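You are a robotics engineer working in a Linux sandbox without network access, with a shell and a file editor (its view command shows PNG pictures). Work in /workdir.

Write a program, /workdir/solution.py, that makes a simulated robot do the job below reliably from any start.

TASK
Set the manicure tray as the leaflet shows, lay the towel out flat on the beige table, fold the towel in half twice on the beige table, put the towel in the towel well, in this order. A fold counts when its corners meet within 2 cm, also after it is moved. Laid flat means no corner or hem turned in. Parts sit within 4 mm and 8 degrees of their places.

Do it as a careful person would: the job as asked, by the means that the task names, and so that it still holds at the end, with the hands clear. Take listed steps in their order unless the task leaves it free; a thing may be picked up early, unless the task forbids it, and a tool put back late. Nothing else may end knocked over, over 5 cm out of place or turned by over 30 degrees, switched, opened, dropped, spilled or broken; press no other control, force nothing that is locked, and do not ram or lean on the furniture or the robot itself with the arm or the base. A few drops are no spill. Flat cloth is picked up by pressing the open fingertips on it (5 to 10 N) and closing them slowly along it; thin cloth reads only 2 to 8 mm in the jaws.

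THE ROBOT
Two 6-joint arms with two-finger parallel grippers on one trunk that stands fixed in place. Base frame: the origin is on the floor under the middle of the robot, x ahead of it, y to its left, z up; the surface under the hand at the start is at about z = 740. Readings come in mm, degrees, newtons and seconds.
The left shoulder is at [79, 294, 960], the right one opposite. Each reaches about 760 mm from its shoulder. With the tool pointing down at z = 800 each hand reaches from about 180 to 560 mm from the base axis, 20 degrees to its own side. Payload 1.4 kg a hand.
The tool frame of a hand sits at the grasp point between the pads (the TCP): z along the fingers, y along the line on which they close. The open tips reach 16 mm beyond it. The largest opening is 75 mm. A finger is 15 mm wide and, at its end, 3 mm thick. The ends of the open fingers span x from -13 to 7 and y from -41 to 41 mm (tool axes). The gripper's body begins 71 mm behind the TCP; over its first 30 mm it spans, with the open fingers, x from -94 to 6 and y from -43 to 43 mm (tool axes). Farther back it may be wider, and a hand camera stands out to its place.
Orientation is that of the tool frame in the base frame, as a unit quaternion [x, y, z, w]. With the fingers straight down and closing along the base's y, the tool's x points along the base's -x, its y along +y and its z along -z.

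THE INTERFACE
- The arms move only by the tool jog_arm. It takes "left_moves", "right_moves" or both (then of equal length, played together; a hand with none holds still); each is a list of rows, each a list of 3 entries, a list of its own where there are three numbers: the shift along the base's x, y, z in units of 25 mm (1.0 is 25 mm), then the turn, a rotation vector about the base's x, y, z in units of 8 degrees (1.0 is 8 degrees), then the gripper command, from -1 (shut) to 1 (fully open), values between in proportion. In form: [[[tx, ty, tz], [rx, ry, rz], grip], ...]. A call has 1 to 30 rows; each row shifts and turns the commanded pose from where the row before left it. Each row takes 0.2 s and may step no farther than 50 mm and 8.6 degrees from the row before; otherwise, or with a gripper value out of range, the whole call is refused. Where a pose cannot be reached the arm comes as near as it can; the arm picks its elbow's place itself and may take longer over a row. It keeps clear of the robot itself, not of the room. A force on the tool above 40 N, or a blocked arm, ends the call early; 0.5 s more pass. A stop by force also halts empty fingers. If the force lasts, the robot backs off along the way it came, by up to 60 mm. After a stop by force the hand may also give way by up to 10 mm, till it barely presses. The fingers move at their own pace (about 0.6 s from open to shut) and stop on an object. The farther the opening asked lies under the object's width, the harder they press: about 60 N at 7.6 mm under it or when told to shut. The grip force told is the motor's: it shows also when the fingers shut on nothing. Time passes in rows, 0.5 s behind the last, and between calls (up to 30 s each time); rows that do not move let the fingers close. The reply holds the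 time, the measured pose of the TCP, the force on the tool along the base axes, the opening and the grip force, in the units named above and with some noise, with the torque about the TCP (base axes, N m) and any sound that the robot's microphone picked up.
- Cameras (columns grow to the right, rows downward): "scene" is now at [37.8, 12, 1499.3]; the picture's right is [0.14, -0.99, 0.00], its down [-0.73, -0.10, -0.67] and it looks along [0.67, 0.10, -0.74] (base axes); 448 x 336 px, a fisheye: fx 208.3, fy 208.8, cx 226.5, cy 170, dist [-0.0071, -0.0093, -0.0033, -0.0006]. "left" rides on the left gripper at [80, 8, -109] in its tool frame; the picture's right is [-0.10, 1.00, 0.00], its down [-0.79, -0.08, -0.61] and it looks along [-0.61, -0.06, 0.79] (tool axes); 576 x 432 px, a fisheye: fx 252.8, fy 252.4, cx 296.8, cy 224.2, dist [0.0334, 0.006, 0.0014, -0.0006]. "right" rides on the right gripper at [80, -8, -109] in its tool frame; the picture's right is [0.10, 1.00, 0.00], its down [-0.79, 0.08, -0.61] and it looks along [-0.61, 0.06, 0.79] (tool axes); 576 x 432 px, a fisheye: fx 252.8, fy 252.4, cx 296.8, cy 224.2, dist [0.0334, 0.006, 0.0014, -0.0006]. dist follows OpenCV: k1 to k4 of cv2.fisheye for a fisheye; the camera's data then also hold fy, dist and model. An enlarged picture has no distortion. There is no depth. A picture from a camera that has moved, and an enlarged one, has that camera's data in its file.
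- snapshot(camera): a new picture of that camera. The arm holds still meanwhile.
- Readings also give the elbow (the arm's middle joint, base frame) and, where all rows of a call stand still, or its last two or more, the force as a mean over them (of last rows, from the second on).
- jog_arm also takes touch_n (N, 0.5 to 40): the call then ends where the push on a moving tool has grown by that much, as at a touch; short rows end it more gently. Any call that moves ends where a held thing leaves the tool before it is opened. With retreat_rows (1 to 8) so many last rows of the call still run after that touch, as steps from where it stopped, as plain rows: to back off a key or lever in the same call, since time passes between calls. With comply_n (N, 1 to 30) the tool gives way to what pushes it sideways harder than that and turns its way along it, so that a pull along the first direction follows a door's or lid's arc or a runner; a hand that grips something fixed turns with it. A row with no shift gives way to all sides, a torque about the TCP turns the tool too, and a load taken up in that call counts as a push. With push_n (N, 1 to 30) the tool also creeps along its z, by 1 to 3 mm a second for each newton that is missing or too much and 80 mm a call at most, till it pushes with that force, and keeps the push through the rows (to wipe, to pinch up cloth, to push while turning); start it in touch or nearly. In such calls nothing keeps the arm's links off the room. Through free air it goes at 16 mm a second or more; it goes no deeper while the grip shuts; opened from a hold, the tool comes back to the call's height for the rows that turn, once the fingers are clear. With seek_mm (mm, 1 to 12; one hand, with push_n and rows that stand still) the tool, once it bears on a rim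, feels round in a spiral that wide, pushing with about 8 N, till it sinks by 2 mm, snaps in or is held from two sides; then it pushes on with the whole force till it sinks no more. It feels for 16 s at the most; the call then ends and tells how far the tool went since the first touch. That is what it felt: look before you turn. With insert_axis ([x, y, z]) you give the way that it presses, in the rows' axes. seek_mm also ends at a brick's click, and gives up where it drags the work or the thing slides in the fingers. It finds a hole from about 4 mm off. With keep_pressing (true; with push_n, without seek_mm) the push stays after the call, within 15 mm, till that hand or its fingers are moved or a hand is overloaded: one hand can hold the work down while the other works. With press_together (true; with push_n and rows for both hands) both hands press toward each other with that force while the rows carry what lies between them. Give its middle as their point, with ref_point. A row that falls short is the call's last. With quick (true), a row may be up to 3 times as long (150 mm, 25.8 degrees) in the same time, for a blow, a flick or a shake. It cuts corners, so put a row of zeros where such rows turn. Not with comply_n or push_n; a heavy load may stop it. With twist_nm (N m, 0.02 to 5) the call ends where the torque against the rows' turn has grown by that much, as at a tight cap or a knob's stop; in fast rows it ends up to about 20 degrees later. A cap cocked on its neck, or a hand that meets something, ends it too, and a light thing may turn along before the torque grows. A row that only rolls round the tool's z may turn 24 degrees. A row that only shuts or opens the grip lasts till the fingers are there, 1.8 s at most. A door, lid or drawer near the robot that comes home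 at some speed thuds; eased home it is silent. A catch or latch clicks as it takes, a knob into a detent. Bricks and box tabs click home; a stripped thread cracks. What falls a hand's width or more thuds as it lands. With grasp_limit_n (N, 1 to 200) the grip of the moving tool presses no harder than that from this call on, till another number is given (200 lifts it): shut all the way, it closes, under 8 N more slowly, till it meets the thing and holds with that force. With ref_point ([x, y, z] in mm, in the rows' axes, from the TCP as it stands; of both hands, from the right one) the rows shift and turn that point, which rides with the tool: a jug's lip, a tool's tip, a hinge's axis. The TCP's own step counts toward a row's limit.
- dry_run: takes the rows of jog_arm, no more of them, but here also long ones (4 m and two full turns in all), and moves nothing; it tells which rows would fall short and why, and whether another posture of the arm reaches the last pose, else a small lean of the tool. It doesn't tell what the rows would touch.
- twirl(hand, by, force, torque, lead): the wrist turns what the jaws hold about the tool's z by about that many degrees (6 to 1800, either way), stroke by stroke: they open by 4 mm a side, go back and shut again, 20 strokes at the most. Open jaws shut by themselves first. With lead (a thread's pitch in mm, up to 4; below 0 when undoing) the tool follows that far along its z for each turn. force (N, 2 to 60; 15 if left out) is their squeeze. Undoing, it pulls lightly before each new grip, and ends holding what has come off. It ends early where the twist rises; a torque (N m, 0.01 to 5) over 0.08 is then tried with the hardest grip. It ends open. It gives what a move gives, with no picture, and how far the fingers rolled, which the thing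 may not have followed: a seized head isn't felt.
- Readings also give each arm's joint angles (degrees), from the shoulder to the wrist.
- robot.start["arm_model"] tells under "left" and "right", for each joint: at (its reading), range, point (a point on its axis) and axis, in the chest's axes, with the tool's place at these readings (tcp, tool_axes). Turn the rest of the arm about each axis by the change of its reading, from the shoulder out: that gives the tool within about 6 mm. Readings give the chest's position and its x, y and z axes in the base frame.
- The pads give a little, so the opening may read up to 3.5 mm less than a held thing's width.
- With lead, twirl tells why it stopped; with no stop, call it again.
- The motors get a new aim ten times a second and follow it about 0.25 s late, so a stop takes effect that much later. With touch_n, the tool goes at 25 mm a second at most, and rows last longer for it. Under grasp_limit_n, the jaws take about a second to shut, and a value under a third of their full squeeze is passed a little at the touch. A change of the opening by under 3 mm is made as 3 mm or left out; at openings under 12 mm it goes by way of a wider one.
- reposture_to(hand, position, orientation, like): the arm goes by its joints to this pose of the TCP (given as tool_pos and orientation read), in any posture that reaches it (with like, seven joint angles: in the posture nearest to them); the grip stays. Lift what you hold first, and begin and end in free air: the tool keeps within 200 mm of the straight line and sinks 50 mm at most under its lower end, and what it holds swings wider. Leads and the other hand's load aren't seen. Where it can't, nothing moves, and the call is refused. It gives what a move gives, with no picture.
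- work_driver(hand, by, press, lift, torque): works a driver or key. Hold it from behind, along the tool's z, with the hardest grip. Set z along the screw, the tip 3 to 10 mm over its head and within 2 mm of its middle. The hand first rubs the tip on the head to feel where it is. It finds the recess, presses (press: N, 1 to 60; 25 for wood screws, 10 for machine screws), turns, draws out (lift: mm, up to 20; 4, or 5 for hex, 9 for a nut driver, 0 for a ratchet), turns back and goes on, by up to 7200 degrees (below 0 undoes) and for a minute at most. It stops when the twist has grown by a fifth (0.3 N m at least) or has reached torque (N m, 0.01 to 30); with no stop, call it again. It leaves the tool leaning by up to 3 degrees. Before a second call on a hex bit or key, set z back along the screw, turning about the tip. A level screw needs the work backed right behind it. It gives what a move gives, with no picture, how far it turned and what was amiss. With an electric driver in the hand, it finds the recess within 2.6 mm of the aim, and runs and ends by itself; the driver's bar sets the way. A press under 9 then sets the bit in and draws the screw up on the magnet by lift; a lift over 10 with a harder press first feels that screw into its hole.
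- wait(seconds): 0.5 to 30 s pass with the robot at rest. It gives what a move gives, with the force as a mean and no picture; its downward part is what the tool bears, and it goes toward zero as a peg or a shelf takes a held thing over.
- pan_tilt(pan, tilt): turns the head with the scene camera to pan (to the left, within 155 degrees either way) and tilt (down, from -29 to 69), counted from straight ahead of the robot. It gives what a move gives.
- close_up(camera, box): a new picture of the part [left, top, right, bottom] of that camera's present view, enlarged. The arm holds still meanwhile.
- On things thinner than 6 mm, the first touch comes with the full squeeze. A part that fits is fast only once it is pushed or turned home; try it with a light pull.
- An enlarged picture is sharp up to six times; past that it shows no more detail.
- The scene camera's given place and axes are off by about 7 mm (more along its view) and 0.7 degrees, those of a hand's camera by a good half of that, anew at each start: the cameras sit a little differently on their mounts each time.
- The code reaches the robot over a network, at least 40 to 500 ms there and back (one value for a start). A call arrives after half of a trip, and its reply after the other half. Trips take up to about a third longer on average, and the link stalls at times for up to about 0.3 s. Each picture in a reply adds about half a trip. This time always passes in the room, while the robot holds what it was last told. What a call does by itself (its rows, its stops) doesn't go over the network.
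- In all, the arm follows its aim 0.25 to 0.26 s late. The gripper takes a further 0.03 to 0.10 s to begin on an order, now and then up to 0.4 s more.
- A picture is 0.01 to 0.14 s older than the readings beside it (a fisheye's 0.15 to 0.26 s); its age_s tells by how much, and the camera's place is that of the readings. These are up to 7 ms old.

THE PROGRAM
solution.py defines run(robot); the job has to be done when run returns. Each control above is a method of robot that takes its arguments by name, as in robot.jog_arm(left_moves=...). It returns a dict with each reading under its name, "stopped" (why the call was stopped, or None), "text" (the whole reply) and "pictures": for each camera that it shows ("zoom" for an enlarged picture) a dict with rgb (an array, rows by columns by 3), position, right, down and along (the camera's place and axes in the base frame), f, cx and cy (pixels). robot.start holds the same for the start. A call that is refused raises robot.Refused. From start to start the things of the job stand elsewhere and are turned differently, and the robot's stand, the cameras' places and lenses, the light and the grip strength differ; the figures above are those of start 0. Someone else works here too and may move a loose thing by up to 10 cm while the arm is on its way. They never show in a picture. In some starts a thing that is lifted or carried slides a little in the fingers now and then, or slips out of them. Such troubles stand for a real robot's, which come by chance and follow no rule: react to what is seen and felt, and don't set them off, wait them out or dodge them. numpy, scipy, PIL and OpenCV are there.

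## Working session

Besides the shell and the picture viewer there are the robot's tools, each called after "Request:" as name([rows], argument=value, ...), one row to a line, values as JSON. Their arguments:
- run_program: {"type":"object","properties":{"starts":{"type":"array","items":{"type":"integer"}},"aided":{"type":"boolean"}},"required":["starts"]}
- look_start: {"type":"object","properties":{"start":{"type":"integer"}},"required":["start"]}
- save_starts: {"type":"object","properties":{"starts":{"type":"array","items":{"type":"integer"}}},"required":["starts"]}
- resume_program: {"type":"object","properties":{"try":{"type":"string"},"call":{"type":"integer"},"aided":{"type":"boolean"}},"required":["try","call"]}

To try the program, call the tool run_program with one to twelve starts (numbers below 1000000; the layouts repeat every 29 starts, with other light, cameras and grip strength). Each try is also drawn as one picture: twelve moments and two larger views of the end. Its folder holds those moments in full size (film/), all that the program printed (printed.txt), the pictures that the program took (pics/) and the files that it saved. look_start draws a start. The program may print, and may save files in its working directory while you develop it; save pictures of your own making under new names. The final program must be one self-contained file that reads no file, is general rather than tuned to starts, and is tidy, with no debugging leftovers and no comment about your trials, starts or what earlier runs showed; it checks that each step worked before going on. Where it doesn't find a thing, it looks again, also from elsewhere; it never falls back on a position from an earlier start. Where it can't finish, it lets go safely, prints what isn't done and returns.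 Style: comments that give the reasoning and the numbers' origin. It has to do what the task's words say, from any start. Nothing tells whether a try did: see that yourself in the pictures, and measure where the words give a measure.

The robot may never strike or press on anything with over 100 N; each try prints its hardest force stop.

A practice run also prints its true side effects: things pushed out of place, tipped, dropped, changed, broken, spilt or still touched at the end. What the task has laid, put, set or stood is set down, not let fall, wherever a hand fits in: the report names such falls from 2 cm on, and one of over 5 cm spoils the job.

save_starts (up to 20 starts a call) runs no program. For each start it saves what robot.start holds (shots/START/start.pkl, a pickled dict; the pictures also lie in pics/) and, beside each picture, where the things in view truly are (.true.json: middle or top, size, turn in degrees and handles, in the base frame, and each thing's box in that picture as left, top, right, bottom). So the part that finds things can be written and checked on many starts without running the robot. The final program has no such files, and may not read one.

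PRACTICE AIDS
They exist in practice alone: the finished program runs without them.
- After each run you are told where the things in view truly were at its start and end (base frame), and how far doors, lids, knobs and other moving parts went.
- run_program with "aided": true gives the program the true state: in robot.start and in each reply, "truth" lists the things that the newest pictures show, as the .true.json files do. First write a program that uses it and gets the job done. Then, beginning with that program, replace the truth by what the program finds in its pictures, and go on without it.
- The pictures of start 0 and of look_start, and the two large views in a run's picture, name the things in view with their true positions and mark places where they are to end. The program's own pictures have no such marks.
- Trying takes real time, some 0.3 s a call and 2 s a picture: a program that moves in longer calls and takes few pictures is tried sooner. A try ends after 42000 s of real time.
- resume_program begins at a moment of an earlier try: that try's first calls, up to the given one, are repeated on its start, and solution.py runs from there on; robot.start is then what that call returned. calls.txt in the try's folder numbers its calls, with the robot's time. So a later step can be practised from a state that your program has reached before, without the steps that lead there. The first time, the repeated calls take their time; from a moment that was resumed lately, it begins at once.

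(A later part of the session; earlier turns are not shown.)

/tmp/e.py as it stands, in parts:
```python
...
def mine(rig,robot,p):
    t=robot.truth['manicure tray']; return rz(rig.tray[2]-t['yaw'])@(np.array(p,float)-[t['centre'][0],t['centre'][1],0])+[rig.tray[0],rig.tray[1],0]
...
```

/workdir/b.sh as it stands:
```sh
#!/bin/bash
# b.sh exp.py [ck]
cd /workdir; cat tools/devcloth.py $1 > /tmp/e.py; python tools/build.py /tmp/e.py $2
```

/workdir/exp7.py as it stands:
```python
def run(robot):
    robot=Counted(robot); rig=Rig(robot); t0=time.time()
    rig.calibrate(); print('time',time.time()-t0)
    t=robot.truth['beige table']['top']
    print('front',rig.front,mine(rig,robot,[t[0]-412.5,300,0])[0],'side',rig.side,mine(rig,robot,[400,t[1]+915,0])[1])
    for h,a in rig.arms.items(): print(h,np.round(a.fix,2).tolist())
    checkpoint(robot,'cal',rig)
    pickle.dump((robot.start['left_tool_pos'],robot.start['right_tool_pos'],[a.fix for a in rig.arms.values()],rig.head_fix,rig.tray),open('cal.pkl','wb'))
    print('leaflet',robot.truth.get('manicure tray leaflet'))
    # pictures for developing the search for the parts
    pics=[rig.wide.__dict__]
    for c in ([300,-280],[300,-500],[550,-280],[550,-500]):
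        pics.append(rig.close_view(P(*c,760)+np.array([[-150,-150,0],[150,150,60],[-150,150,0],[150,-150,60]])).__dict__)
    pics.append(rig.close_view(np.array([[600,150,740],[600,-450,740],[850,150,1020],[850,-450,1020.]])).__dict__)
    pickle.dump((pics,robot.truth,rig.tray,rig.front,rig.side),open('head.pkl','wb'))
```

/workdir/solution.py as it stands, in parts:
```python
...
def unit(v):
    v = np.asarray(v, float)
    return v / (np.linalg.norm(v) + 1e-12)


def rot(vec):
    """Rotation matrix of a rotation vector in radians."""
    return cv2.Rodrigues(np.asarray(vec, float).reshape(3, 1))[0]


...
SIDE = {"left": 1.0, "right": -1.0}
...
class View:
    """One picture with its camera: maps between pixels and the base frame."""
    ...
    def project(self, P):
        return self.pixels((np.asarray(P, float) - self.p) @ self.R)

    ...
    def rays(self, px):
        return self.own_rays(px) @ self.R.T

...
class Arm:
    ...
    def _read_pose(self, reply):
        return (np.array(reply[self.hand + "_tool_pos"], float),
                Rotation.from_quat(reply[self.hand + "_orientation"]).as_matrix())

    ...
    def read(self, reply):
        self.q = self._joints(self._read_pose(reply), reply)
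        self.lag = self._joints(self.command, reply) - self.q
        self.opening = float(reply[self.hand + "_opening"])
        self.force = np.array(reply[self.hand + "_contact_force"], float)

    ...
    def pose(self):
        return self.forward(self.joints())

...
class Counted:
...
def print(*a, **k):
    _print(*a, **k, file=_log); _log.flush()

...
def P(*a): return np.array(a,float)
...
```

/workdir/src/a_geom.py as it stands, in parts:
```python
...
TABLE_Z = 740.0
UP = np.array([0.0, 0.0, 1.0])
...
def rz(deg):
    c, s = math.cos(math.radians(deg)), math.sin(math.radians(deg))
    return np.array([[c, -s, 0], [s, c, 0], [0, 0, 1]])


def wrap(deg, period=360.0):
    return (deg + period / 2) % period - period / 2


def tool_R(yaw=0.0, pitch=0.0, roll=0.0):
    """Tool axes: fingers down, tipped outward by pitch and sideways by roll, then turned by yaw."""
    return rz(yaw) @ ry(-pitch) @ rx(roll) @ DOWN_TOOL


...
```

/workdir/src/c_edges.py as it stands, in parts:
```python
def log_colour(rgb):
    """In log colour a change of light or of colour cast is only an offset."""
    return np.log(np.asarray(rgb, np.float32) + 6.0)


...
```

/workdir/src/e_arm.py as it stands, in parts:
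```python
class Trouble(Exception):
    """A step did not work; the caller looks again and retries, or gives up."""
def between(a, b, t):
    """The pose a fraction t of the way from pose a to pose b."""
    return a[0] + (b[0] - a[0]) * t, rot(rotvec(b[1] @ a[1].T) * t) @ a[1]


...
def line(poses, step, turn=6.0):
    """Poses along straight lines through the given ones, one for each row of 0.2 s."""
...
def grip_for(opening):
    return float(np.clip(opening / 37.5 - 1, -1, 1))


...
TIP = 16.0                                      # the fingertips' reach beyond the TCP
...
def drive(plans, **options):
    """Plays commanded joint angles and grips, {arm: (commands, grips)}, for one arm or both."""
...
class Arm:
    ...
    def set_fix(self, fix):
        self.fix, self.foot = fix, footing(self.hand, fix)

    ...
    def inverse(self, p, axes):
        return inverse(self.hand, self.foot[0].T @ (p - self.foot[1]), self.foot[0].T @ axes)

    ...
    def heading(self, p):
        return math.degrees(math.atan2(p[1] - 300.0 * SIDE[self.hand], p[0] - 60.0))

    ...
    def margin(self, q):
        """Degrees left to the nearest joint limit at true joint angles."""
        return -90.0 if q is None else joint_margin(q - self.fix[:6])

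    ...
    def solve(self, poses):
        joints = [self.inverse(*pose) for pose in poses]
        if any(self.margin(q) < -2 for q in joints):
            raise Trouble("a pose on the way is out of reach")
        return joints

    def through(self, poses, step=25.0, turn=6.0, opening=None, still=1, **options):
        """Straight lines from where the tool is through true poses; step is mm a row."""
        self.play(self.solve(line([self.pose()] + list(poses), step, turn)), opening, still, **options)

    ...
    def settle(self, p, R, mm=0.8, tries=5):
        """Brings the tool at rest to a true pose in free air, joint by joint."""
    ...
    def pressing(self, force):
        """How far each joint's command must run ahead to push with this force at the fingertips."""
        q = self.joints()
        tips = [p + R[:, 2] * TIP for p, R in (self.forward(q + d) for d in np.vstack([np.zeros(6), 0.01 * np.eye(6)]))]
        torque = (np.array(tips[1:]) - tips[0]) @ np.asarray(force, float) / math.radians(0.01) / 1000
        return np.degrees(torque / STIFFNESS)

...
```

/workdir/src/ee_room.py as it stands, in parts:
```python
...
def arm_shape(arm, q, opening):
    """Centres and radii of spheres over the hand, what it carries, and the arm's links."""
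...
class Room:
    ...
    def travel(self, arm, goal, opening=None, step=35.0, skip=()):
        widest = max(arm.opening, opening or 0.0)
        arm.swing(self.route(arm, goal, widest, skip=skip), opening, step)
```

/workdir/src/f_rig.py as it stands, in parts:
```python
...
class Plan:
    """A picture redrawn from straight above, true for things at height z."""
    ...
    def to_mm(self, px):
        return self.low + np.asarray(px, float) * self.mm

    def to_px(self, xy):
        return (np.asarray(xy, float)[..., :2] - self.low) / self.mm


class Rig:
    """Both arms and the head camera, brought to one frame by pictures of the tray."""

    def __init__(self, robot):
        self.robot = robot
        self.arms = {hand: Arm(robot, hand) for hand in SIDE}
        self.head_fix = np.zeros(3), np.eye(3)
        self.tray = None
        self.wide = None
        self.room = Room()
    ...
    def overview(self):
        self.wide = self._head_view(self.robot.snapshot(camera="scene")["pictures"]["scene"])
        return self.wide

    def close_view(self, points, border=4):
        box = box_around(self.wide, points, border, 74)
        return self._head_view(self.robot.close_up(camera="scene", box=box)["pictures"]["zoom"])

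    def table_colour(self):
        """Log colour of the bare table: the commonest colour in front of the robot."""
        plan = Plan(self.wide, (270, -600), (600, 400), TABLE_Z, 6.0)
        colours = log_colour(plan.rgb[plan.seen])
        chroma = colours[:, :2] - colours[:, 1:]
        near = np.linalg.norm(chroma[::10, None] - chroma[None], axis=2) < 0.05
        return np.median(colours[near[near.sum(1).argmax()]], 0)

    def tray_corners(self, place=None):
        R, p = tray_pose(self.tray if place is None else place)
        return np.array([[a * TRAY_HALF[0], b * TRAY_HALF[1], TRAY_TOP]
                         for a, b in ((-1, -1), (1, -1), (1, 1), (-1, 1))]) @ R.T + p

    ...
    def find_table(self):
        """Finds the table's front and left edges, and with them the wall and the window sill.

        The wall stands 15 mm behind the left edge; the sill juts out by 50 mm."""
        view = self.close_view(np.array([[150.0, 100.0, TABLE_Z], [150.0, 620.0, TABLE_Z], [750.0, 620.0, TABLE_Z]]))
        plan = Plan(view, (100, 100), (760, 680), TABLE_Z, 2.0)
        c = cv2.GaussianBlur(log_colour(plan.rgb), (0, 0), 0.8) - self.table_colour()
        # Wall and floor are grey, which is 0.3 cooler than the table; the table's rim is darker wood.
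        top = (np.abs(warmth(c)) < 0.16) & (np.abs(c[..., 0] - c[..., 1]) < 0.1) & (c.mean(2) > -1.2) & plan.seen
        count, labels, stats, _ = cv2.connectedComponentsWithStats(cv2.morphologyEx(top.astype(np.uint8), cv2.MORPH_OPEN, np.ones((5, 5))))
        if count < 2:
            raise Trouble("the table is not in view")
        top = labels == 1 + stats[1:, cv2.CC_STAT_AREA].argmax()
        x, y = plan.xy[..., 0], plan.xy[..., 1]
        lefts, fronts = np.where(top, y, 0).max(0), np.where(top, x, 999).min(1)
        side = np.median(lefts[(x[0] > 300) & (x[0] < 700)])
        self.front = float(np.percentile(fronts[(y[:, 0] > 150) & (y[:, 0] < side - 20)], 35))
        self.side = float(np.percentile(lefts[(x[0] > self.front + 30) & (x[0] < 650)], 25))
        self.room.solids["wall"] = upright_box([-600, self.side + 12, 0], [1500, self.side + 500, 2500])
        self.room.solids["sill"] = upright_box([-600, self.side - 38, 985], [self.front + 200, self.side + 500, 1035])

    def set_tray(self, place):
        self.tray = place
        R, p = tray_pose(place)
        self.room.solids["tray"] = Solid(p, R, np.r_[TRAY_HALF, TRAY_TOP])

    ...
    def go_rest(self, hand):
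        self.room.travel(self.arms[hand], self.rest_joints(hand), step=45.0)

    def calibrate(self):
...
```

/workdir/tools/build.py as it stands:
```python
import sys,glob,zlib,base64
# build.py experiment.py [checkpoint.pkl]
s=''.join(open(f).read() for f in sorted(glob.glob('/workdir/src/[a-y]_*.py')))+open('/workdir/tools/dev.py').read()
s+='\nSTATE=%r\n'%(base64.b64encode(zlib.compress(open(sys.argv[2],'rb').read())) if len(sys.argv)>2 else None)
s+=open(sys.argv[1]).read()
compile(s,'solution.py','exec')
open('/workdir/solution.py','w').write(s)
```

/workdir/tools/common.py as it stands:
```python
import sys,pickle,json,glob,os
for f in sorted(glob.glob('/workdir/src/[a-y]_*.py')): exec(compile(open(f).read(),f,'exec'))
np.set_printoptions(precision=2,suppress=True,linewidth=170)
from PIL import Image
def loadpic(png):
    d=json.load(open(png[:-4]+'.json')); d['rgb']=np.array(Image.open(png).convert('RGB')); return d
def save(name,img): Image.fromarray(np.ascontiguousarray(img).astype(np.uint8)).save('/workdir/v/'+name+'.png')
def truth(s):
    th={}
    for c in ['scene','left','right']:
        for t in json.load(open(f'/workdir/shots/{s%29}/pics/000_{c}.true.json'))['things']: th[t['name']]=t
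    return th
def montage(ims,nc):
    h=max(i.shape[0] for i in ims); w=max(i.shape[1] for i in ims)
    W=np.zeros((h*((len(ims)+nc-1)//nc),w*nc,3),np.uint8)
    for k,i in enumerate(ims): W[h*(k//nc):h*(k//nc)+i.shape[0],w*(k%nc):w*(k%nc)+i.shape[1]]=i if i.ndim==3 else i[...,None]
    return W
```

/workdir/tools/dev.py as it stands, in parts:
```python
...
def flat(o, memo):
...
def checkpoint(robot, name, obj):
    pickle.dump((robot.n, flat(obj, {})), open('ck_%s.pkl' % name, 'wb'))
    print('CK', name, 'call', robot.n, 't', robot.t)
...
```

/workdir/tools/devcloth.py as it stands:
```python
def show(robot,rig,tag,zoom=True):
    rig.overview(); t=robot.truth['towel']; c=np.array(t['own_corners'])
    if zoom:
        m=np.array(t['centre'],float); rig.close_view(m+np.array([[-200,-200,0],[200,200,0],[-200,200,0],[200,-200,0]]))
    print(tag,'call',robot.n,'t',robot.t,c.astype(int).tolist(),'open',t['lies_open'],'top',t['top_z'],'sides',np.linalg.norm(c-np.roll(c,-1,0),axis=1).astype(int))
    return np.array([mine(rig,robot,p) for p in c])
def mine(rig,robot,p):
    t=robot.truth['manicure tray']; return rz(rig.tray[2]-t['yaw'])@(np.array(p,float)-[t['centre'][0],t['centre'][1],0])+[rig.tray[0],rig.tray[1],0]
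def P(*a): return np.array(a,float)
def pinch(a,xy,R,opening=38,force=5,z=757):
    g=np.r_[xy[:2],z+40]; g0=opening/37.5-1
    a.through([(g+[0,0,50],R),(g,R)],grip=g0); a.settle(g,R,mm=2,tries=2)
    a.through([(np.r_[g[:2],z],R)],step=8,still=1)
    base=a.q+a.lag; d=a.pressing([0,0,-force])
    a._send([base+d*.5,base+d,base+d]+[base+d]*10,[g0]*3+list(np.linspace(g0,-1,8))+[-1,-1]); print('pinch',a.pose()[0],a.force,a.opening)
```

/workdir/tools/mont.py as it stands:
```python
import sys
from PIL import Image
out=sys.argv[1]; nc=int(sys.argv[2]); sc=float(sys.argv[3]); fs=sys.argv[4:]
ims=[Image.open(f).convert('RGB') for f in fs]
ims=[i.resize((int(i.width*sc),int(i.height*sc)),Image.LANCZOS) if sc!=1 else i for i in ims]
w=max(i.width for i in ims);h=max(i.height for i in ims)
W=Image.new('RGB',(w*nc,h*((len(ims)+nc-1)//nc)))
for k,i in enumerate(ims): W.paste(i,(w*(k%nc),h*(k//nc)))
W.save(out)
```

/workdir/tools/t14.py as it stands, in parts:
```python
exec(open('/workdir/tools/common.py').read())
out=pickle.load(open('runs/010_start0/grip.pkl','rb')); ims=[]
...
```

```bash
cd /workdir && mv src/f_rig.py src/g_rig.py && mv src/ee_room.py src/f_room.py && cat >> tools/build.py <<'EOF'
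import symtable,builtins
top=symtable.symtable(s,'s','exec'); names={x.get_name() for x in top.get_symbols() if x.is_assigned() or x.is_imported() or x.is_namespace()}|set(dir(builtins))
def walk(t):
    for x in t.get_symbols():
        if x.is_global() and x.is_referenced() and x.get_name() not in names: print('UNDEFINED',x.get_name(),'in',t.get_name())
    for c in t.get_children(): walk(c)
walk(top)
EOF
cat > tools/mock.py <<'EOF'
# kinematic stand-in for smoke tests: python tools/mock.py START
import sys,os,pickle,runpy,numpy as np
exec(open('/workdir/tools/common.py').read())
class Mock:
    class Refused(Exception): pass
    def __init__(s,n):
        s.start=pickle.load(open(f'/workdir/shots/{n}/start.pkl','rb')); s.start['truth']=list(truth(n).values()); s.t=0
        s.pose={h:(np.array(s.start[h+'_tool_pos']),Rotation.from_quat(s.start[h+'_orientation']).as_matrix()) for h in SIDE}; s.op={h:75. for h in SIDE}
    def rep(s):
        r=dict(s.start); r['time_s']=s.t
        for h in SIDE: r[h+'_tool_pos']=s.pose[h][0].tolist(); r[h+'_orientation']=Rotation.from_matrix(s.pose[h][1]).as_quat().tolist(); r[h+'_opening']=max(5.5,s.op[h])
        return r
    def jog_arm(s,**k):
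        for h in SIDE:
            rows=k.get(h+'_moves') or []; assert len(rows)<=30
            for t,w,g in rows:
                assert np.linalg.norm(t)<=2 and np.linalg.norm(w)*8<=8.6 and -1<=g<=1
                p,R=s.pose[h]; s.pose[h]=(p+25*np.array(t),rot(np.radians(8*np.array(w)))@R); s.op[h]=(g+1)*37.5
        s.t+=.5+.2*max(len(k.get(h+'_moves') or []) for h in SIDE); return s.rep()
    def snapshot(s,camera): return dict(pictures={camera:s.start['pictures'][camera]})
    def close_up(s,camera,box):
        pic=s.start['pictures'][camera]; v=View(pic); m=[(box[0]+box[2])/2,(box[1]+box[3])/2]; z=v.rays(np.array(m)); x=unit(np.cross(v.R[:,1],z)); y=np.cross(z,x)
        f=224/math.tan((box[2]-box[0])/2/v.f[0]); u,w=np.meshgrid(np.arange(448)-223.5,np.arange(448)-223.5)
        rgb=cv2.remap(v.rgb,v.project(v.p+u[...,None]*x+w[...,None]*y+f*z).astype(np.float32),None,cv2.INTER_CUBIC)
        return dict(pictures={'zoom':dict(rgb=rgb,position=v.p,right=x,down=y,along=z,f=f,cx=223.5,cy=223.5)})
    def __getattr__(s,n): return lambda **k: s.rep()
os.makedirs('/tmp/mock',exist_ok=True); os.chdir('/tmp/mock')
try: runpy.run_path('/workdir/solution.py')['run'](Mock(int(sys.argv[1])))
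finally: print(open('log.txt').read()[-int(os.environ.get('N',2500)):])
EOF
cat > /tmp/t.py <<'EOF'
def run(robot):
    robot=Counted(robot); rig=Rig(robot); t0=time.time()
    for h in SIDE: rig.go_rest(h)
    rig.overview(); t=robot.truth['manicure tray']; rig.set_tray(P(*t['centre'][:2],t['yaw'])); rig.find_table(); t=robot.truth['beige table']['top']
    print(rig.front,t[0]-412,rig.side,t[1]+915,time.time()-t0)
EOF
./b.sh /tmp/t.py; for s in 0 2 7; do python tools/mock.py $s 2>&1 | tail -4; done; ./b.sh exp7.py
```

```text
208.0 215.0 550.0 525.0 0.4065258502960205

196.5 165.0 442.0 425.0 0.24968242645263672

194.0 215.0 556.0 525.0 0.24965524673461914
```

Request:
run_program(starts=[0,2,7,25], aided=true)

```text
start 0: the program ran to its end; ended at 122 s after 88 calls; force stops 0; side effects: none; picture: runs/018_start0/film.png
truly, at the start (base frame, mm): manicure tray middle [425.0, 16.0, 752.0], turned -89.0 degrees; hand lotion bottle middle [605.0, -326.0, 768.0], turned -117.0 degrees; cleanser bottle middle [430.0, -504.0, 782.0], turned 74.0 degrees; shine block middle [542.0, -382.0, 782.0], turned 152.0 degrees; salon file middle [522.0, -215.0, 805.0], turned -90.0 degrees; soaking cup middle [308.0, -430.0, 761.0], turned -95.0 degrees; cuticle cream jar middle [244.0, -225.0, 766.0], turned -176.0 degrees; dappen pot middle [470.0, -406.0, 758.0], turned 161.0 degrees; cuticle pusher middle [375.0, -295.0, 806.0], turned -90.0 degrees; towel middle [410.0, 228.0, 764.0], its own corners [[500.0, 294.0, 744.0], [417.0, 238.0, 743.0], [254.0, 177.0, 750.0], [454.0, 303.0, 762.0]], 28% lying open; beige table top [627.0, -390.0, 740.0], turned -90.0 degrees; towel well top [363.0, 15.0, 746.0], turned -89.0 degrees; manicure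 board middle [410.0, -255.0, 754.0], turned -90.0 degrees
truly, at the end (base frame, mm): manicure tray middle [425.0, 16.0, 752.0], turned -89.0 degrees; hand lotion bottle middle [605.0, -326.0, 768.0], turned -117.0 degrees; cleanser bottle middle [430.0, -504.0, 782.0], turned 74.0 degrees; shine block middle [542.0, -382.0, 782.0], turned 152.0 degrees; salon file middle [522.0, -215.0, 805.0], turned -90.0 degrees; soaking cup middle [308.0, -430.0, 761.0], turned -95.0 degrees; cuticle cream jar middle [244.0, -225.0, 766.0], turned -176.0 degrees; dappen pot middle [470.0, -406.0, 758.0], turned 161.0 degrees; cuticle pusher middle [375.0, -295.0, 806.0], turned -90.0 degrees; towel middle [410.0, 228.0, 764.0], its own corners [[500.0, 294.0, 744.0], [417.0, 238.0, 743.0], [254.0, 177.0, 750.0], [454.0, 303.0, 762.0]], 28% lying open; beige table top [627.0, -390.0, 740.0], turned -90.0 degrees; towel well top [363.0, 15.0, 746.0], turned -89.0 degrees

start 2: the program ran to its end; ended at 150 s after 88 calls; force stops 0; side effects: none; picture: runs/018_start2/film.png
truly, at the start (base frame, mm): manicure tray middle [395.0, -58.0, 752.0], turned -5.0 degrees; hand lotion bottle middle [490.0, -350.0, 797.0], turned 58.0 degrees; cleanser bottle middle [382.0, -529.0, 782.0], turned 90.0 degrees; shine block middle [285.0, -410.0, 790.0], turned -176.0 degrees; salon file middle [466.0, -303.0, 805.0], turned -89.0 degrees; soaking cup middle [197.0, -516.0, 761.0], turned 81.0 degrees; cuticle cream jar middle [536.0, -460.0, 762.0], turned -140.0 degrees; dappen pot middle [444.0, -489.0, 758.0], turned -60.0 degrees; cuticle pusher middle [319.0, -385.0, 806.0], turned -89.0 degrees; towel middle [360.0, 171.0, 764.0], its own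 corners [[473.0, 206.0, 745.0], [372.0, 177.0, 743.0], [197.0, 188.0, 755.0], [425.0, 215.0, 757.0]], 28% lying open; beige table top [577.0, -490.0, 740.0], turned -90.0 degrees; towel well top [390.0, -120.0, 746.0], turned -5.0 degrees; manicure board middle [354.0, -344.0, 754.0], turned -89.0 degrees
truly, at the end (base frame, mm): manicure tray middle [395.0, -58.0, 752.0], turned -5.0 degrees; hand lotion bottle middle [490.0, -350.0, 797.0], turned 58.0 degrees; cleanser bottle middle [382.0, -529.0, 782.0], turned 90.0 degrees; shine block middle [285.0, -410.0, 790.0], turned -176.0 degrees; salon file middle [466.0, -303.0, 805.0], turned -89.0 degrees; soaking cup middle [197.0, -516.0, 761.0], turned 81.0 degrees; cuticle cream jar middle [536.0, -460.0, 762.0], turned -140.0 degrees; dappen pot middle [444.0, -489.0, 758.0], turned -60.0 degrees; cuticle pusher middle [319.0, -385.0, 806.0], turned -89.0 degrees; towel middle [360.0, 171.0, 764.0], its own corners [[473.0, 206.0, 745.0], [372.0, 177.0, 743.0], [197.0, 188.0, 755.0], [425.0, 215.0, 757.0]], 28% lying open; beige table top [577.0, -490.0, 740.0], turned -90.0 degrees; towel well top [390.0, -120.0, 746.0], turned -5.0 degrees

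start 7: the program ran to its end; ended at 158 s after 89 calls; force stops 0; side effects: none; picture: runs/018_start7/film.png
truly, at the start (base frame, mm): manicure tray middle [424.0, 35.0, 752.0], turned -157.0 degrees; hand lotion bottle middle [531.0, -418.0, 789.0], turned 126.0 degrees; cleanser bottle middle [388.0, -378.0, 755.0], turned 1.0 degrees; shine block middle [341.0, -256.0, 790.0], turned 56.0 degrees; salon file middle [523.0, -215.0, 805.0], turned -90.0 degrees; soaking cup middle [272.0, -341.0, 766.0], turned -170.0 degrees; cuticle cream jar middle [461.0, -367.0, 762.0], turned -144.0 degrees; dappen pot middle [293.0, -261.0, 766.0], turned -168.0 degrees; cuticle pusher middle [375.0, -295.0, 806.0], turned -90.0 degrees; towel middle [515.0, 238.0, 768.0], its own corners [[599.0, 310.0, 744.0], [519.0, 248.0, 743.0], [372.0, 165.0, 763.0], [547.0, 315.0, 751.0]], 23% lying open; beige table top [627.0, -390.0, 740.0], turned -90.0 degrees; towel well top [400.0, 92.0, 746.0], turned -157.0 degrees; manicure board middle [410.0, -255.0, 754.0], turned -90.0 degrees
truly, at the end (base frame, mm): manicure tray middle [424.0, 35.0, 752.0], turned -157.0 degrees; hand lotion bottle middle [531.0, -418.0, 789.0], turned 126.0 degrees; cleanser bottle middle [388.0, -378.0, 755.0], turned 1.0 degrees; shine block middle [341.0, -256.0, 790.0], turned 56.0 degrees; salon file middle [523.0, -215.0, 805.0], turned -90.0 degrees; soaking cup middle [272.0, -341.0, 766.0], turned -170.0 degrees; cuticle cream jar middle [461.0, -367.0, 762.0], turned -144.0 degrees; dappen pot middle [293.0, -261.0, 766.0], turned -168.0 degrees; towel middle [515.0, 238.0, 768.0], its own corners [[599.0, 310.0, 744.0], [519.0, 248.0, 743.0],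 [372.0, 165.0, 763.0], [547.0, 315.0, 751.0]], 23% lying open; beige table top [627.0, -390.0, 740.0], turned -90.0 degrees; towel well top [400.0, 92.0, 746.0], turned -157.0 degrees

start 25: the program ran to its end; ended at 144 s after 88 calls; force stops 0; side effects: none; picture: runs/018_start25/film.png
truly, at the start (base frame, mm): manicure tray middle [508.0, -10.0, 752.0], turned -1.0 degrees; hand lotion bottle middle [351.0, -535.0, 789.0], turned 96.0 degrees; cleanser bottle middle [530.0, -276.0, 790.0], turned 29.0 degrees; shine block middle [528.0, -445.0, 752.0], turned 0.0 degrees; salon file middle [573.0, -265.0, 805.0], turned -90.0 degrees; soaking cup middle [312.0, -436.0, 761.0], turned -35.0 degrees; cuticle cream jar middle [379.0, -240.0, 770.0], turned 88.0 degrees; dappen pot middle [612.0, -430.0, 758.0], turned -22.0 degrees; cuticle pusher middle [425.0, -345.0, 806.0], turned -90.0 degrees; towel middle [517.0, 248.0, 763.0], its own corners [[613.0, 309.0, 744.0], [527.0, 258.0, 743.0], [357.0, 207.0, 747.0], [568.0, 321.0, 763.0]], 29% lying open; beige table top [678.0, -440.0, 740.0], turned -90.0 degrees; towel well top [507.0, -72.0, 746.0], turned -1.0 degrees; manicure board middle [460.0, -305.0, 754.0], turned -90.0 degrees
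truly, at the end (base frame, mm): manicure tray middle [508.0, -10.0, 752.0], turned -1.0 degrees; hand lotion bottle middle [351.0, -535.0, 789.0], turned 96.0 degrees; cleanser bottle middle [530.0, -276.0, 790.0], turned 29.0 degrees; shine block middle [528.0, -445.0, 752.0], turned 0.0 degrees; salon file middle [573.0, -265.0, 805.0], turned -90.0 degrees; soaking cup middle [312.0, -436.0, 761.0], turned -35.0 degrees; cuticle cream jar middle [379.0, -240.0, 770.0], turned 88.0 degrees; dappen pot middle [612.0, -430.0, 758.0], turned -22.0 degrees; cuticle pusher middle [425.0, -345.0, 806.0], turned -90.0 degrees; towel middle [517.0, 248.0, 763.0], its own corners [[613.0, 309.0, 744.0], [527.0, 258.0, 743.0], [357.0, 207.0, 747.0], [568.0, 321.0, 763.0]], 29% lying open; beige table top [678.0, -440.0, 740.0], turned -90.0 degrees; towel well top [507.0, -72.0, 746.0], turned -1.0 degrees
```

```bash
cd /workdir; for d in runs/018*; do echo $d; grep -v '^left\|^right' $d/log.txt | cut -c1-260; tail -3 $d/printed.txt; done
```

```text
runs/018_start0
DBG calib 24 [0.9 0.5 1.3 0.3 0.6 0.6 1.3 0.6 0.5 1.2 0.9 0.5 0.4 0.5 0.3 0.9 0.9 0.6 0.5 0.8 1.5 0.8 0.5 0.5] [424.    8.2 -90.4] [425.   28.2 -89. ]
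time 111.67924761772156
front 216.0 220.35617833911562 side 522.0 517.7010015580281
CK cal call 83 t 118.8
leaflet {'name': 'manicure tray leaflet', 'centre': [731.0, -136.0, 873.0], 'size': [420.0, 193.0, 265.0], 'yaw': -88.0, 'tilt': 0, 'foot_top_z': [740.0, 1005.0]}
runs/018_start2
DBG calib 24 [1.  1.  1.1 0.5 0.4 0.2 0.7 0.9 1.  1.  0.5 0.3 1.6 1.6 0.1 0.4 0.6 1.1 0.7 0.6 0.4 1.  0.7 0.6] [391.8 -50.2  -4. ] [394.8 -57.2  -5.4]
time 133.10282588005066
front 182.0 154.88270481883424 side 440.0 432.7913308347501
CK cal call 83 t 142.9
leaflet {'name': 'manicure tray leaflet', 'centre': [714.0, -244.0, 873.0], 'size': [420.0, 193.0, 265.0], 'yaw': -83.0, 'tilt': 0, 'foot_top_z': [740.0, 1005.0]}
runs/018_start25
DBG calib 24 [0.8 0.6 1.  0.8 1.5 0.9 0.7 0.8 0.1 1.4 0.9 1.  0.9 0.6 0.7 0.5 1.2 0.7 2.1 0.3 1.  3.1 1.5 1.1] [505.7 -16.2  -2.6] [495.1  -0.1  -1.5]
time 127.99693703651428
front 268.0 272.1058458664911 side 476.0 471.6426743189223
CK cal call 83 t 137.5
leaflet {'name': 'manicure tray leaflet', 'centre': [783.0, -210.0, 873.0], 'size': [420.0, 193.0, 265.0], 'yaw': -95.0, 'tilt': 0, 'foot_top_z': [740.0, 1005.0]}
runs/018_start7
DBG calib 24 [1.3 0.7 0.7 3.1 0.7 0.5 0.6 0.6 1.3 1.7 0.8 0.5 2.2 0.7 2.1 0.5 0.9 1.3 1.  1.1 1.3 1.  0.3 1. ] [ 412.8   31.5 -157.9] [ 417.3   48.3 -157. ]
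time 134.8487250804901
front 204.0 207.51436485017587 side 526.0 521.851716064591
CK cal call 84 t 150.6
leaflet {'name': 'manicure tray leaflet', 'centre': [751.0, -148.0, 873.0], 'size': [420.0, 193.0, 265.0], 'yaw': -104.0, 'tilt': 0, 'foot_top_z': [740.0, 1005.0]}
```

```bash
cd /workdir && sed -i 's/side - 20)\], 35))/side - 20)], 35)) + 4/; s/(x\[0\] < 650)\], 25))/(x[0] < 650)], 25)) - 4/' src/g_rig.py && cat > src/m_cloth.py <<'EOF'


CLOTH_Z = TABLE_Z + 4.0                         # the top of one layer
HOLD = np.array([0.0, 0.0, 13.0])               # where pinched cloth leaves the fingers (tool axes)


def at(xy, z):
    return np.array([xy[0], xy[1], z], float)


def direction(v):
    return math.degrees(math.atan2(v[1], v[0]))


class ClothHands:
    """Pinching, carrying and letting go of cloth with one hand or both."""

    def __init__(self, rig):
        self.rig, self.room = rig, rig.room

    def _penalties(self, arm, joints, opening, fence=None):
        """Cost of coming near things, joint limits, or a fence (point, normal) between the hands."""
        gaps = self.room.gaps(arm, joints, opening)
        if fence is not None:
            shapes = (arm_shape(arm, q, opening) for q in joints)
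            gaps = np.minimum(gaps, [((c - fence[0]) @ fence[1] - r).min() + 5 for c, r in shapes])
        margins = np.array([arm.margin(q) for q in joints])
        cost = 0.04 * np.clip(25 - gaps, 0, None) ** 2 + 0.15 * np.clip(10 - margins, 0, None) ** 2
        return np.where(gaps > 6, cost, np.inf)

    def plan_pinch(self, arm, xy, closing, opening, fence=None):
        """A pose with both fingertips on the table at xy; closing gives a cost for each way to close."""
        found = []
        for yaw in range(-180, 180, 10):
            for pitch in (-30, -20, -10, 0, 10, 20, 30, 40, 50):
                R = tool_R(yaw, pitch)
                p = at(xy, CLOTH_Z - 1) - R @ [np.clip(0.6 * pitch, -9, 6), 0, TIP]
                q, above = arm.inverse(p, R), arm.inverse(p + 45 * UP, R)
                if arm.margin(q) > 3 and arm.margin(above) > 1:
                    found.append((q, above, (p, R), closing(yaw + 90) + 0.012 * pitch ** 2 * (1.5 if pitch < 0 else 1)))
        if found:
            cost = np.array([f[3] for f in found]) + sum(
                self._penalties(arm, [f[k] for f in found], opening, fence) / 2 for k in (0, 1))
            if np.isfinite(cost.min()):
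                return found[cost.argmin()][2], cost.min()
        return None, np.inf

    def hover(self, arm, pose, opening):
        p, R = pose
        self.room.travel(arm, arm.inverse(p + 45 * UP, R), opening)

    def pinch(self, arm, pose, opening, force=5.0):
        """From the hover: presses the open tips on the cloth and closes them slowly."""
        p, R = pose
        arm.through([(p + 12 * UP, R)], step=12.0)
        arm.settle(p + 12 * UP, R, mm=2.0, tries=2)
        way = arm.commands(arm.solve(line([arm.pose(), pose], 4.0)))
        push = arm.pressing([0, 0, -force])
        closing = [grip_for(mm) for mm in np.arange(opening - 5, 4, -5)] + [-1.0] * 3
        drive({arm: (way + [way[-1] + push / 2] + [way[-1] + push] * (2 + len(closing)),
                     [grip_for(opening)] * (3 + len(way)) + closing)}, grasp_limit_n=200)
        return arm.opening

    def holding(self, arm):
        p, R = arm.pose()
        return p + R @ HOLD

    def plan_carry(self, arm, points, fences=None, last=None):
        """Tool axes for each point of a way, changing as little as reach and room allow."""
        layers = [([arm.joints()], [arm.pose()[1]], np.zeros(1), None)]
        for k, point in enumerate(points):
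            options = []
            for pitch in (-20, -10, 0, 12, 25, 38, 50, 62, 75, 90):
                for roll in (-30, -15, 0, 15, 30):
                    for spin in range(-108, 109, 18):
                        R = tool_R(arm.heading(point), pitch, roll) @ rz(spin)
                        q = arm.inverse(point - R @ HOLD, R)
                        if arm.margin(q) > 3:
                            options.append((q, R))
            if not options:
                raise Trouble("the cloth cannot be carried so far")
            joints, axes = zip(*options)
            cost = self._penalties(arm, joints, 10.0, fences and fences[k])
            if last is not None and k == len(points) - 1:
                cost = cost + np.array([last(R) for R in axes])
            change = np.array(joints)[:, None] - np.array(layers[-1][0])
            turn = np.degrees(np.arccos(np.clip((np.einsum("aij,bij->ab", axes, layers[-1][1]) - 1) / 2, -1, 1)))
            total = layers[-1][2] + 0.004 * turn ** 2 + 0.001 * (change ** 2).sum(2)
            layers.append((joints, axes, total.min(1) + cost, total.argmin(1)))
        if not np.isfinite(layers[-1][2].min()):
            raise Trouble("no clear way to carry the cloth")
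        k, chosen = layers[-1][2].argmin(), []
        for _, axes, _, back in layers[:0:-1]:
            chosen.insert(0, axes[k])
            k = back[k]
        return chosen

    def carry(self, ways, step=20.0, last=None, still=2):
        """Takes the held cloth through points, {arm: points}, the hands in step with each other."""
        starts = {arm: self.holding(arm) for arm in ways}
        points = {arm: np.vstack([starts[arm], way]) for arm, way in ways.items()}
        length = np.max([np.linalg.norm(np.diff(p, axis=0), axis=1) for p in points.values()], 0)
        marks = np.concatenate([[0.0]] + [k + np.linspace(0, 1, int(mm / 110) + 2)[1:] for k, mm in enumerate(length)])
        points = {arm: np.array([np.interp(marks, np.arange(len(p)), c) for c in p.T]).T for arm, p in points.items()}
        axes = {}
        for arm, own in points.items():
            fences = [[((a + b) / 2, unit(at(a - b, 0))) for a, b in zip(own[1:], other[1:])]
                      for hand, other in points.items() if hand is not arm]
            axes[arm] = [arm.pose()[1]] + self.plan_carry(arm, own[1:], fences[0] if fences else None, last and last[arm])
        rows = np.max([[max(mm / step, deg / 6.0, 0.5) for mm, deg in map(pose_gap, list(zip(points[arm], axes[arm]))[:-1],
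                                                                       list(zip(points[arm], axes[arm]))[1:])] for arm in ways], 0)
        ends = np.r_[0, np.cumsum(rows)]
        # Speed rises over the first three rows and falls over the last three, so that the cloth swings little.
        count = int(ends[-1]) + 4
        speed = np.minimum(1, np.minimum(np.arange(count) + 1, count - np.arange(count)) / 4)
        times = np.interp(np.cumsum(speed) / speed.sum() * ends[-1], ends, np.arange(len(ends)))
        plans = {}
        for arm in ways:
            keys = list(zip(points[arm], axes[arm]))
            poses = [between(keys[k], keys[k + 1], t - k) for t in times for k in [min(int(t), len(keys) - 2)]]
            commands = arm.commands(arm.solve([(p - R @ HOLD, R) for p, R in poses]))
            plans[arm] = commands + commands[-1:] * still, [arm.grip] * (count + still)
        drive(plans)

    def let_go(self, ways, opening=22.0):
        """Opens and draws the fingers off along the table, {arm: shift}, which wipes a corner flat."""
        plans = {}
        for arm, shift in ways.items():
            p, R = arm.pose()
            offsets = [at(shift, 0) * t for t in (0, 0, 0, 0.25, 0.5, 0.75, 1)] + [at(shift, z) for z in (8, 20, 35, 50)]
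            joints = [arm.inverse(p + d, R) for d in offsets]
            joints = [q if arm.margin(q) > 0 else None for q in joints]
            for k, q in enumerate(joints):
                joints[k] = q if q is not None else joints[k - 1] if k else arm.joints()
            plans[arm] = arm.commands(joints), [grip_for(opening)] * len(joints)
        drive(plans)
EOF
cat > src/n_towel.py <<'EOF'


TOWEL_LONG, TOWEL_SHORT = 335.0, 240.0


class Outline:
    """The towel's outline on the table, in mm, with its pointed places."""

    def __init__(self, points):
        self.points = points                    # 1 mm apart, anticlockwise
        self.area = abs(cv2.contourArea(points.astype(np.float32)))
        self.middle = points.mean(0)

    def angles(self, span):
        """The inner angle at each point between the points span mm before and after it."""
        back, on = np.roll(self.points, span, 0) - self.points, np.roll(self.points, -span, 0) - self.points
        return np.degrees(np.arctan2(on[:, 0] * back[:, 1] - on[:, 1] * back[:, 0], (on * back).sum(1))) % 360

    def tips(self):
        """Pointed places: where, the way inward, and the inner angles close up and at 30 mm."""
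        near, far = self.angles(10), self.angles(30)
        sharp = self.angles(6) + near + self.angles(18)
        out = []
        for k in np.nonzero((sharp == ndimage.minimum_filter1d(sharp, 41, mode="wrap")) & (near < 140))[0]:
            ends = self.points[[k - 25, (k + 25) % len(self.points)]] - self.points[k]
            out.append((self.points[k], unit(unit(ends[0]) + unit(ends[1])), near[k], far[k]))
        return out


class Towel:
    def __init__(self, rig):
        self.rig, self.hands = rig, ClothHands(rig)
        self.left, self.right = rig.arms["left"], rig.arms["right"]

    def purple(self, rgb):
        c = log_colour(rgb) - self.rig.table_colour()
        return np.minimum(c[..., 2] - c[..., 1], 3 * (c[..., 0] - c[..., 1]) + 0.3)

    def look(self):
        rig = self.rig
        for hand in SIDE:
            rig.go_rest(hand)
        plan = Plan(rig.overview(), (100, -700), (950, 640), CLOTH_Z, 4.0)
        rough = self._largest(plan, 0.3)
        low, high = rough.min(0) - 25, rough.max(0) + 25
        view = rig.close_view(np.array([[x, y, CLOTH_Z] for x in (low[0], high[0]) for y in (low[1], high[1])]), 0)
        self.plan = Plan(view, low, high, CLOTH_Z - 1, 0.7)
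        ring = self._largest(self.plan, None)
        along = np.r_[0, np.cumsum(np.linalg.norm(np.diff(np.vstack([ring, ring[:1]]), axis=0), axis=1))]
        s = np.arange(0, along[-1], 1.0)
        return Outline(np.array([np.interp(s, along[:-1], c, period=along[-1]) for c in ring.T]).T)

    def _largest(self, plan, level):
        score = cv2.GaussianBlur(self.purple(plan.rgb) * plan.seen, (0, 0), 0.8)
        if level is None:
            level = 0.5 * np.median(score[score > 0.3])
        rings = cv2.findContours((score > level).astype(np.uint8), cv2.RETR_EXTERNAL, cv2.CHAIN_APPROX_NONE)[0]
        ring = max(rings, key=cv2.contourArea, default=None)
        if ring is None or cv2.contourArea(ring) * plan.mm ** 2 < 4000:
            raise Trouble("the towel is not in view")
        ring = ring[:, 0] if cv2.contourArea(ring, oriented=True) > 0 else ring[::-1, 0]
        return ndimage.gaussian_filter1d(plan.to_mm(ring), 1.2, axis=0, mode="wrap")

    def home(self):
        """Where the near right corner of the flat towel belongs: between the tray and the table's edge."""
        tray = self.rig.tray_corners()[:, 1].max()
        return np.array([max(self.rig.front + 25, 235), tray + np.clip((self.rig.side - tray - TOWEL_SHORT) * 0.4, 15, 40)])
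EOF
cat >> tools/devcloth.py <<'EOF'
def load_cal(robot):
    rig=Rig(robot)
    for l,r,fix,head,tray in CALS:
        if np.linalg.norm(np.r_[l,r]-np.r_[robot.start['left_tool_pos'],robot.start['right_tool_pos']])<3:
            for a,f in zip(rig.arms.values(),fix): a.set_fix(np.array(f))
            rig.head_fix=tuple(np.array(h) for h in head); robot.pan_tilt(pan=0,tilt=60)
            for h in SIDE: rig.go_rest(h)
            rig.overview(); rig.set_tray(np.array(tray)); rig.find_table(); return rig
    rig.calibrate(); checkpoint(robot,'cal',rig)
    pickle.dump((robot.start['left_tool_pos'],robot.start['right_tool_pos'],[a.fix for a in rig.arms.values()],rig.head_fix,rig.tray),open('cal.pkl','wb'))
    return rig
_n=[0]
def seen(robot,T,tag,o=None):
    o=o or T.look(); t=robot.truth['towel']; c=np.array([mine(T.rig,robot,p) for p in t['own_corners']])
    print(tag,'call',robot.n,'t',int(robot.t),c.astype(int).tolist(),'open',t['lies_open'],'top',t['top_z'],'sides',np.linalg.norm(c-np.roll(c,-1,0),axis=1).astype(int),'area',int(o.area/100))
    im=T.plan.rgb.copy(); px=lambda p: tuple(T.plan.to_px(p).round().astype(int).tolist())
    for p,d,a,b in o.tips(): cv2.line(im,px(p-4*d),px(p-16*d),(255,255,0),2)
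    for k,p in enumerate(c): cv2.circle(im,px(p),3+3*k,(255,0,0),1)
    im=np.ascontiguousarray(im.transpose(1,0,2)[::-1,::-1]); im=cv2.resize(im,None,fx=.7,fy=.7,interpolation=cv2.INTER_AREA); cv2.putText(im,tag,(3,14),0,.5,(255,255,255),1)
    _n[0]+=1; cv2.imwrite('t%02d.png'%_n[0],im[...,::-1]); pickle.dump((T.plan.rgb,T.plan.low,o.points,c),open('t%02d.pkl'%_n[0],'wb'))
    return o,c
EOF
cat > b.sh <<'EOF'
#!/bin/bash
cd /workdir; python - > /tmp/cals.py <<'E'
import glob,pickle,numpy as np
L=lambda x: x.tolist() if isinstance(x,np.ndarray) else [L(y) for y in x] if isinstance(x,(list,tuple)) else x
d={f.split('start')[1].split('/')[0]:L(pickle.load(open(f,'rb'))) for f in sorted(glob.glob('runs/*/cal.pkl'))}
print('CALS=%r'%list(d.values()))
E
cat /tmp/cals.py tools/devcloth.py $1 > /tmp/e.py; python tools/build.py /tmp/e.py $2
EOF
cat > st.sh <<'EOF'
#!/bin/bash
# st.sh [cols] [scale] [glob]: logs and own pictures of the latest batch
cd /workdir; n=$(ls runs | tail -1 | cut -c1-3); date; for d in runs/${n}_*; do echo "== $d"; grep -v '^DBG calib' $d/log.txt | cut -c1-${W:-220} | tail -${L:-40}; tail -3 $d/printed.txt; done; python tools/mont.py v/m.png ${1:-6} ${2:-0.7} $(ls runs/${n}_*/${3:-t*}.png)
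EOF
chmod +x st.sh
cat > exp11.py <<'EOF'
def along(d): return lambda deg: 0.01*wrap(deg-direction(d),180)**2
def across(d): return lambda deg: 0.01*wrap(deg-direction(d)-90,180)**2
def level(R): return 0.03*math.degrees(math.asin(R[2,1]))**2+0.01*math.degrees(math.acos(-R[2,2]))**2
def inward(o,p):
    return min(o.tips(),key=lambda t:np.linalg.norm(t[0]-p[:2]))[1]
def run(robot):
    robot=Counted(robot); rig=load_cal(robot); T=Towel(rig); H=T.hands; a,b=T.left,T.right
    h=T.home(); print('home',h,rig.front,rig.side); mid=h[1]+120
    for k,mode in enumerate((along,across,along,across)):
        o,c=seen(robot,T,'look%d'%k); d=inward(o,c[2]); xy=c[2][:2]+20*d
        pose,cost=H.plan_pinch(a,xy,mode(d),36); print('plan',cost,direction(-pose[1][:,0]),math.degrees(math.acos(-pose[1][2,2])))
        H.hover(a,pose,36); print('pinch',H.pinch(a,pose,36),a.force)
        F=P(h[0]+470,mid,1170)
        H.carry({a:[at(xy,800),at((xy+F[:2])/2,1050),F]},step=25,still=4)
        end=h+14
        H.carry({a:[at(end+[60,15],790),at(end,752)]},step=20,last={a:level})
        H.let_go({a:P(-18,-8)})
    seen(robot,T,'end')
EOF
./b.sh exp11.py; python tools/mock.py 0; python tools/mock.py 25
```

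```text
home [239.  164.3] 214.0 524.0
look0 call 9 t 9 [[505, 284, 744], [421, 230, 743], [256, 173, 750], [459, 294, 762]] open 0.28 top 810.0 sides [100 174 236  50] area 239
plan 0.8449948428217754 -70.0 0.0
pinch 5.5 [ 0.6  0.9 -0.6]
look1 call 23 t 44 [[505, 284, 744], [421, 230, 743], [256, 173, 750], [459, 294, 762]] open 0.28 top 810.0 sides [100 174 236  50] area 239
plan 0.0008576752433622145 20.0 0.0
pinch 5.5 [ 0.6  0.9 -0.6]
look2 call 37 t 79 [[505, 284, 744], [421, 230, 743], [256, 173, 750], [459, 294, 762]] open 0.28 top 810.0 sides [100 174 236  50] area 239
plan 0.8449948428217754 -70.0 0.0
pinch 5.5 [ 0.6  0.9 -0.6]
look3 call 51 t 114 [[505, 284, 744], [421, 230, 743], [256, 173, 750], [459, 294, 762]] open 0.28 top 810.0 sides [100 174 236  50] area 239
plan 0.0008576752433622145 20.0 0.0
pinch 5.5 [ 0.6  0.9 -0.6]
end call 65 t 149 [[505, 284, 744], [421, 230, 743], [256, 173, 750], [459, 294, 762]] open 0.28 top 810.0 sides [100 174 236  50] area 239

home [293.  183.9] 268.0 484.0
look0 call 9 t 9 [[619, 299, 744], [532, 251, 743], [360, 204, 747], [575, 312, 763]] open 0.29 top 808.0 sides [ 99 177 240  50] area 163
plan 0.03185588378028356 -70.0 0.0
pinch 5.5 [ 0.3  0.1 -0.9]
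look1 call 23 t 44 [[619, 299, 744], [532, 251, 743], [360, 204, 747], [575, 312, 763]] open 0.29 top 808.0 sides [ 99 177 240  50] area 163
plan 0.03185588378028356 20.0 0.0
pinch 5.5 [ 0.3  0.1 -0.9]
look2 call 37 t 78 [[619, 299, 744], [532, 251, 743], [360, 204, 747], [575, 312, 763]] open 0.29 top 808.0 sides [ 99 177 240  50] area 163
plan 0.03185588378028356 -70.0 0.0
pinch 5.5 [ 0.3  0.1 -0.9]
look3 call 51 t 113 [[619, 299, 744], [532, 251, 743], [360, 204, 747], [575, 312, 763]] open 0.29 top 808.0 sides [ 99 177 240  50] area 163
plan 0.03185588378028356 20.0 0.0
pinch 5.5 [ 0.3  0.1 -0.9]
end call 65 t 147 [[619, 299, 744], [532, 251, 743], [360, 204, 747], [575, 312, 763]] open 0.29 top 808.0 sides [ 99 177 240  50] area 163
```

Request:
run_program(starts=[0,7], aided=true)

```text
start 0: the program crashed; ended at 27 s after 15 calls; force stops 0; side effects: none; picture: runs/019_start0/film.png
truly, at the start (base frame, mm): manicure tray middle [425.0, 16.0, 752.0], turned -89.0 degrees; hand lotion bottle middle [605.0, -326.0, 768.0], turned -117.0 degrees; cleanser bottle middle [430.0, -504.0, 782.0], turned 74.0 degrees; shine block middle [542.0, -382.0, 782.0], turned 152.0 degrees; salon file middle [522.0, -215.0, 805.0], turned -90.0 degrees; soaking cup middle [308.0, -430.0, 761.0], turned -95.0 degrees; cuticle cream jar middle [244.0, -225.0, 766.0], turned -176.0 degrees; dappen pot middle [470.0, -406.0, 758.0], turned 161.0 degrees; cuticle pusher middle [375.0, -295.0, 806.0], turned -90.0 degrees; towel middle [410.0, 228.0, 764.0], its own corners [[500.0, 294.0, 744.0], [417.0, 238.0, 743.0], [254.0, 177.0, 750.0], [454.0, 303.0, 762.0]], 28% lying open; beige table top [627.0, -390.0, 740.0], turned -90.0 degrees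; towel well top [363.0, 15.0, 746.0], turned -89.0 degrees; manicure board middle [410.0, -255.0, 754.0], turned -90.0 degrees
truly, at the end (base frame, mm): manicure tray middle [425.0, 16.0, 752.0], turned -89.0 degrees; hand lotion bottle middle [605.0, -326.0, 768.0], turned -117.0 degrees; cleanser bottle middle [430.0, -504.0, 782.0], turned 74.0 degrees; shine block middle [542.0, -382.0, 782.0], turned 152.0 degrees; salon file middle [522.0, -215.0, 805.0], turned -90.0 degrees; soaking cup middle [308.0, -430.0, 761.0], turned -95.0 degrees; cuticle cream jar middle [244.0, -225.0, 766.0], turned -176.0 degrees; dappen pot middle [470.0, -406.0, 758.0], turned 161.0 degrees; cuticle pusher middle [375.0, -295.0, 806.0], turned -90.0 degrees; towel middle [408.0, 228.0, 763.0], its own corners [[500.0, 294.0, 744.0], [417.0, 238.0, 743.0], [251.0, 177.0, 759.0], [453.0, 304.0, 761.0]], 30% lying open; beige table top [627.0, -390.0, 740.0], turned -90.0 degrees; towel well top [363.0, 15.0, 746.0], turned -89.0 degrees
Traceback (most recent call last):
  File "solution.py", line 1263, in run
    H.carry({a:[at(xy,800),at((xy+F[:2])/2,1050),F]},step=25,still=4)
    ~~~~~~~^^^^^^^^^^^^^^^^^^^^^^^^^^^^^^^^^^^^^^^^^^^^^^^^^^^^^^^^^^
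  File "solution.py", line 1072, in carry
    drive(plans)
    ~~~~~^^^^^^^
  File "solution.py", line 433, in drive
    raise Trouble("the arm stopped: %s" % why)
<run_path>.Trouble: the arm stopped: stopped in row 7 (left hand): the held thing left the tool; the commanded pose is now the measured one

start 7: the program crashed; ended at 15 s after 9 calls; force stops 0; side effects: none; picture: runs/019_start7/film.png
truly, at the start (base frame, mm): manicure tray middle [424.0, 35.0, 752.0], turned -157.0 degrees; hand lotion bottle middle [531.0, -418.0, 789.0], turned 126.0 degrees; cleanser bottle middle [388.0, -378.0, 755.0], turned 1.0 degrees; shine block middle [341.0, -256.0, 790.0], turned 56.0 degrees; salon file middle [523.0, -215.0, 805.0], turned -90.0 degrees; soaking cup middle [272.0, -341.0, 766.0], turned -170.0 degrees; cuticle cream jar middle [461.0, -367.0, 762.0], turned -144.0 degrees; dappen pot middle [293.0, -261.0, 766.0], turned -168.0 degrees; cuticle pusher middle [375.0, -295.0, 806.0], turned -90.0 degrees; towel middle [515.0, 238.0, 768.0], its own corners [[599.0, 310.0, 744.0], [519.0, 248.0, 743.0], [372.0, 165.0, 763.0], [547.0, 315.0, 751.0]], 23% lying open; beige table top [627.0, -390.0, 740.0], turned -90.0 degrees; towel well top [400.0, 92.0, 746.0], turned -157.0 degrees; manicure board middle [410.0, -255.0, 754.0], turned -90.0 degrees
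truly, at the end (base frame, mm): manicure tray middle [424.0, 35.0, 752.0], turned -157.0 degrees; hand lotion bottle middle [531.0, -418.0, 789.0], turned 126.0 degrees; cleanser bottle middle [388.0, -378.0, 755.0], turned 1.0 degrees; shine block middle [341.0, -256.0, 790.0], turned 56.0 degrees; salon file middle [523.0, -215.0, 805.0], turned -90.0 degrees; soaking cup middle [272.0, -341.0, 766.0], turned -170.0 degrees; cuticle cream jar middle [461.0, -367.0, 762.0], turned -144.0 degrees; dappen pot middle [293.0, -261.0, 766.0], turned -168.0 degrees; cuticle pusher middle [375.0, -295.0, 806.0], turned -90.0 degrees; towel middle [515.0, 238.0, 768.0], its own corners [[599.0, 310.0, 744.0], [519.0, 248.0, 743.0], [372.0, 165.0, 763.0], [547.0, 315.0, 751.0]], 23% lying open; beige table top [627.0, -390.0, 740.0], turned -90.0 degrees; towel well top [400.0, 92.0, 746.0], turned -157.0 degrees
Traceback (most recent call last):
  File "solution.py", line 1260, in run
    pose,cost=H.plan_pinch(a,xy,mode(d),36); print('plan',cost,direction(-pose[1][:,0]),math.degrees(math.acos(-pose[1][2,2])))
                                                                          ~~~~^^^
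TypeError: 'NoneType' object is not subscriptable
```

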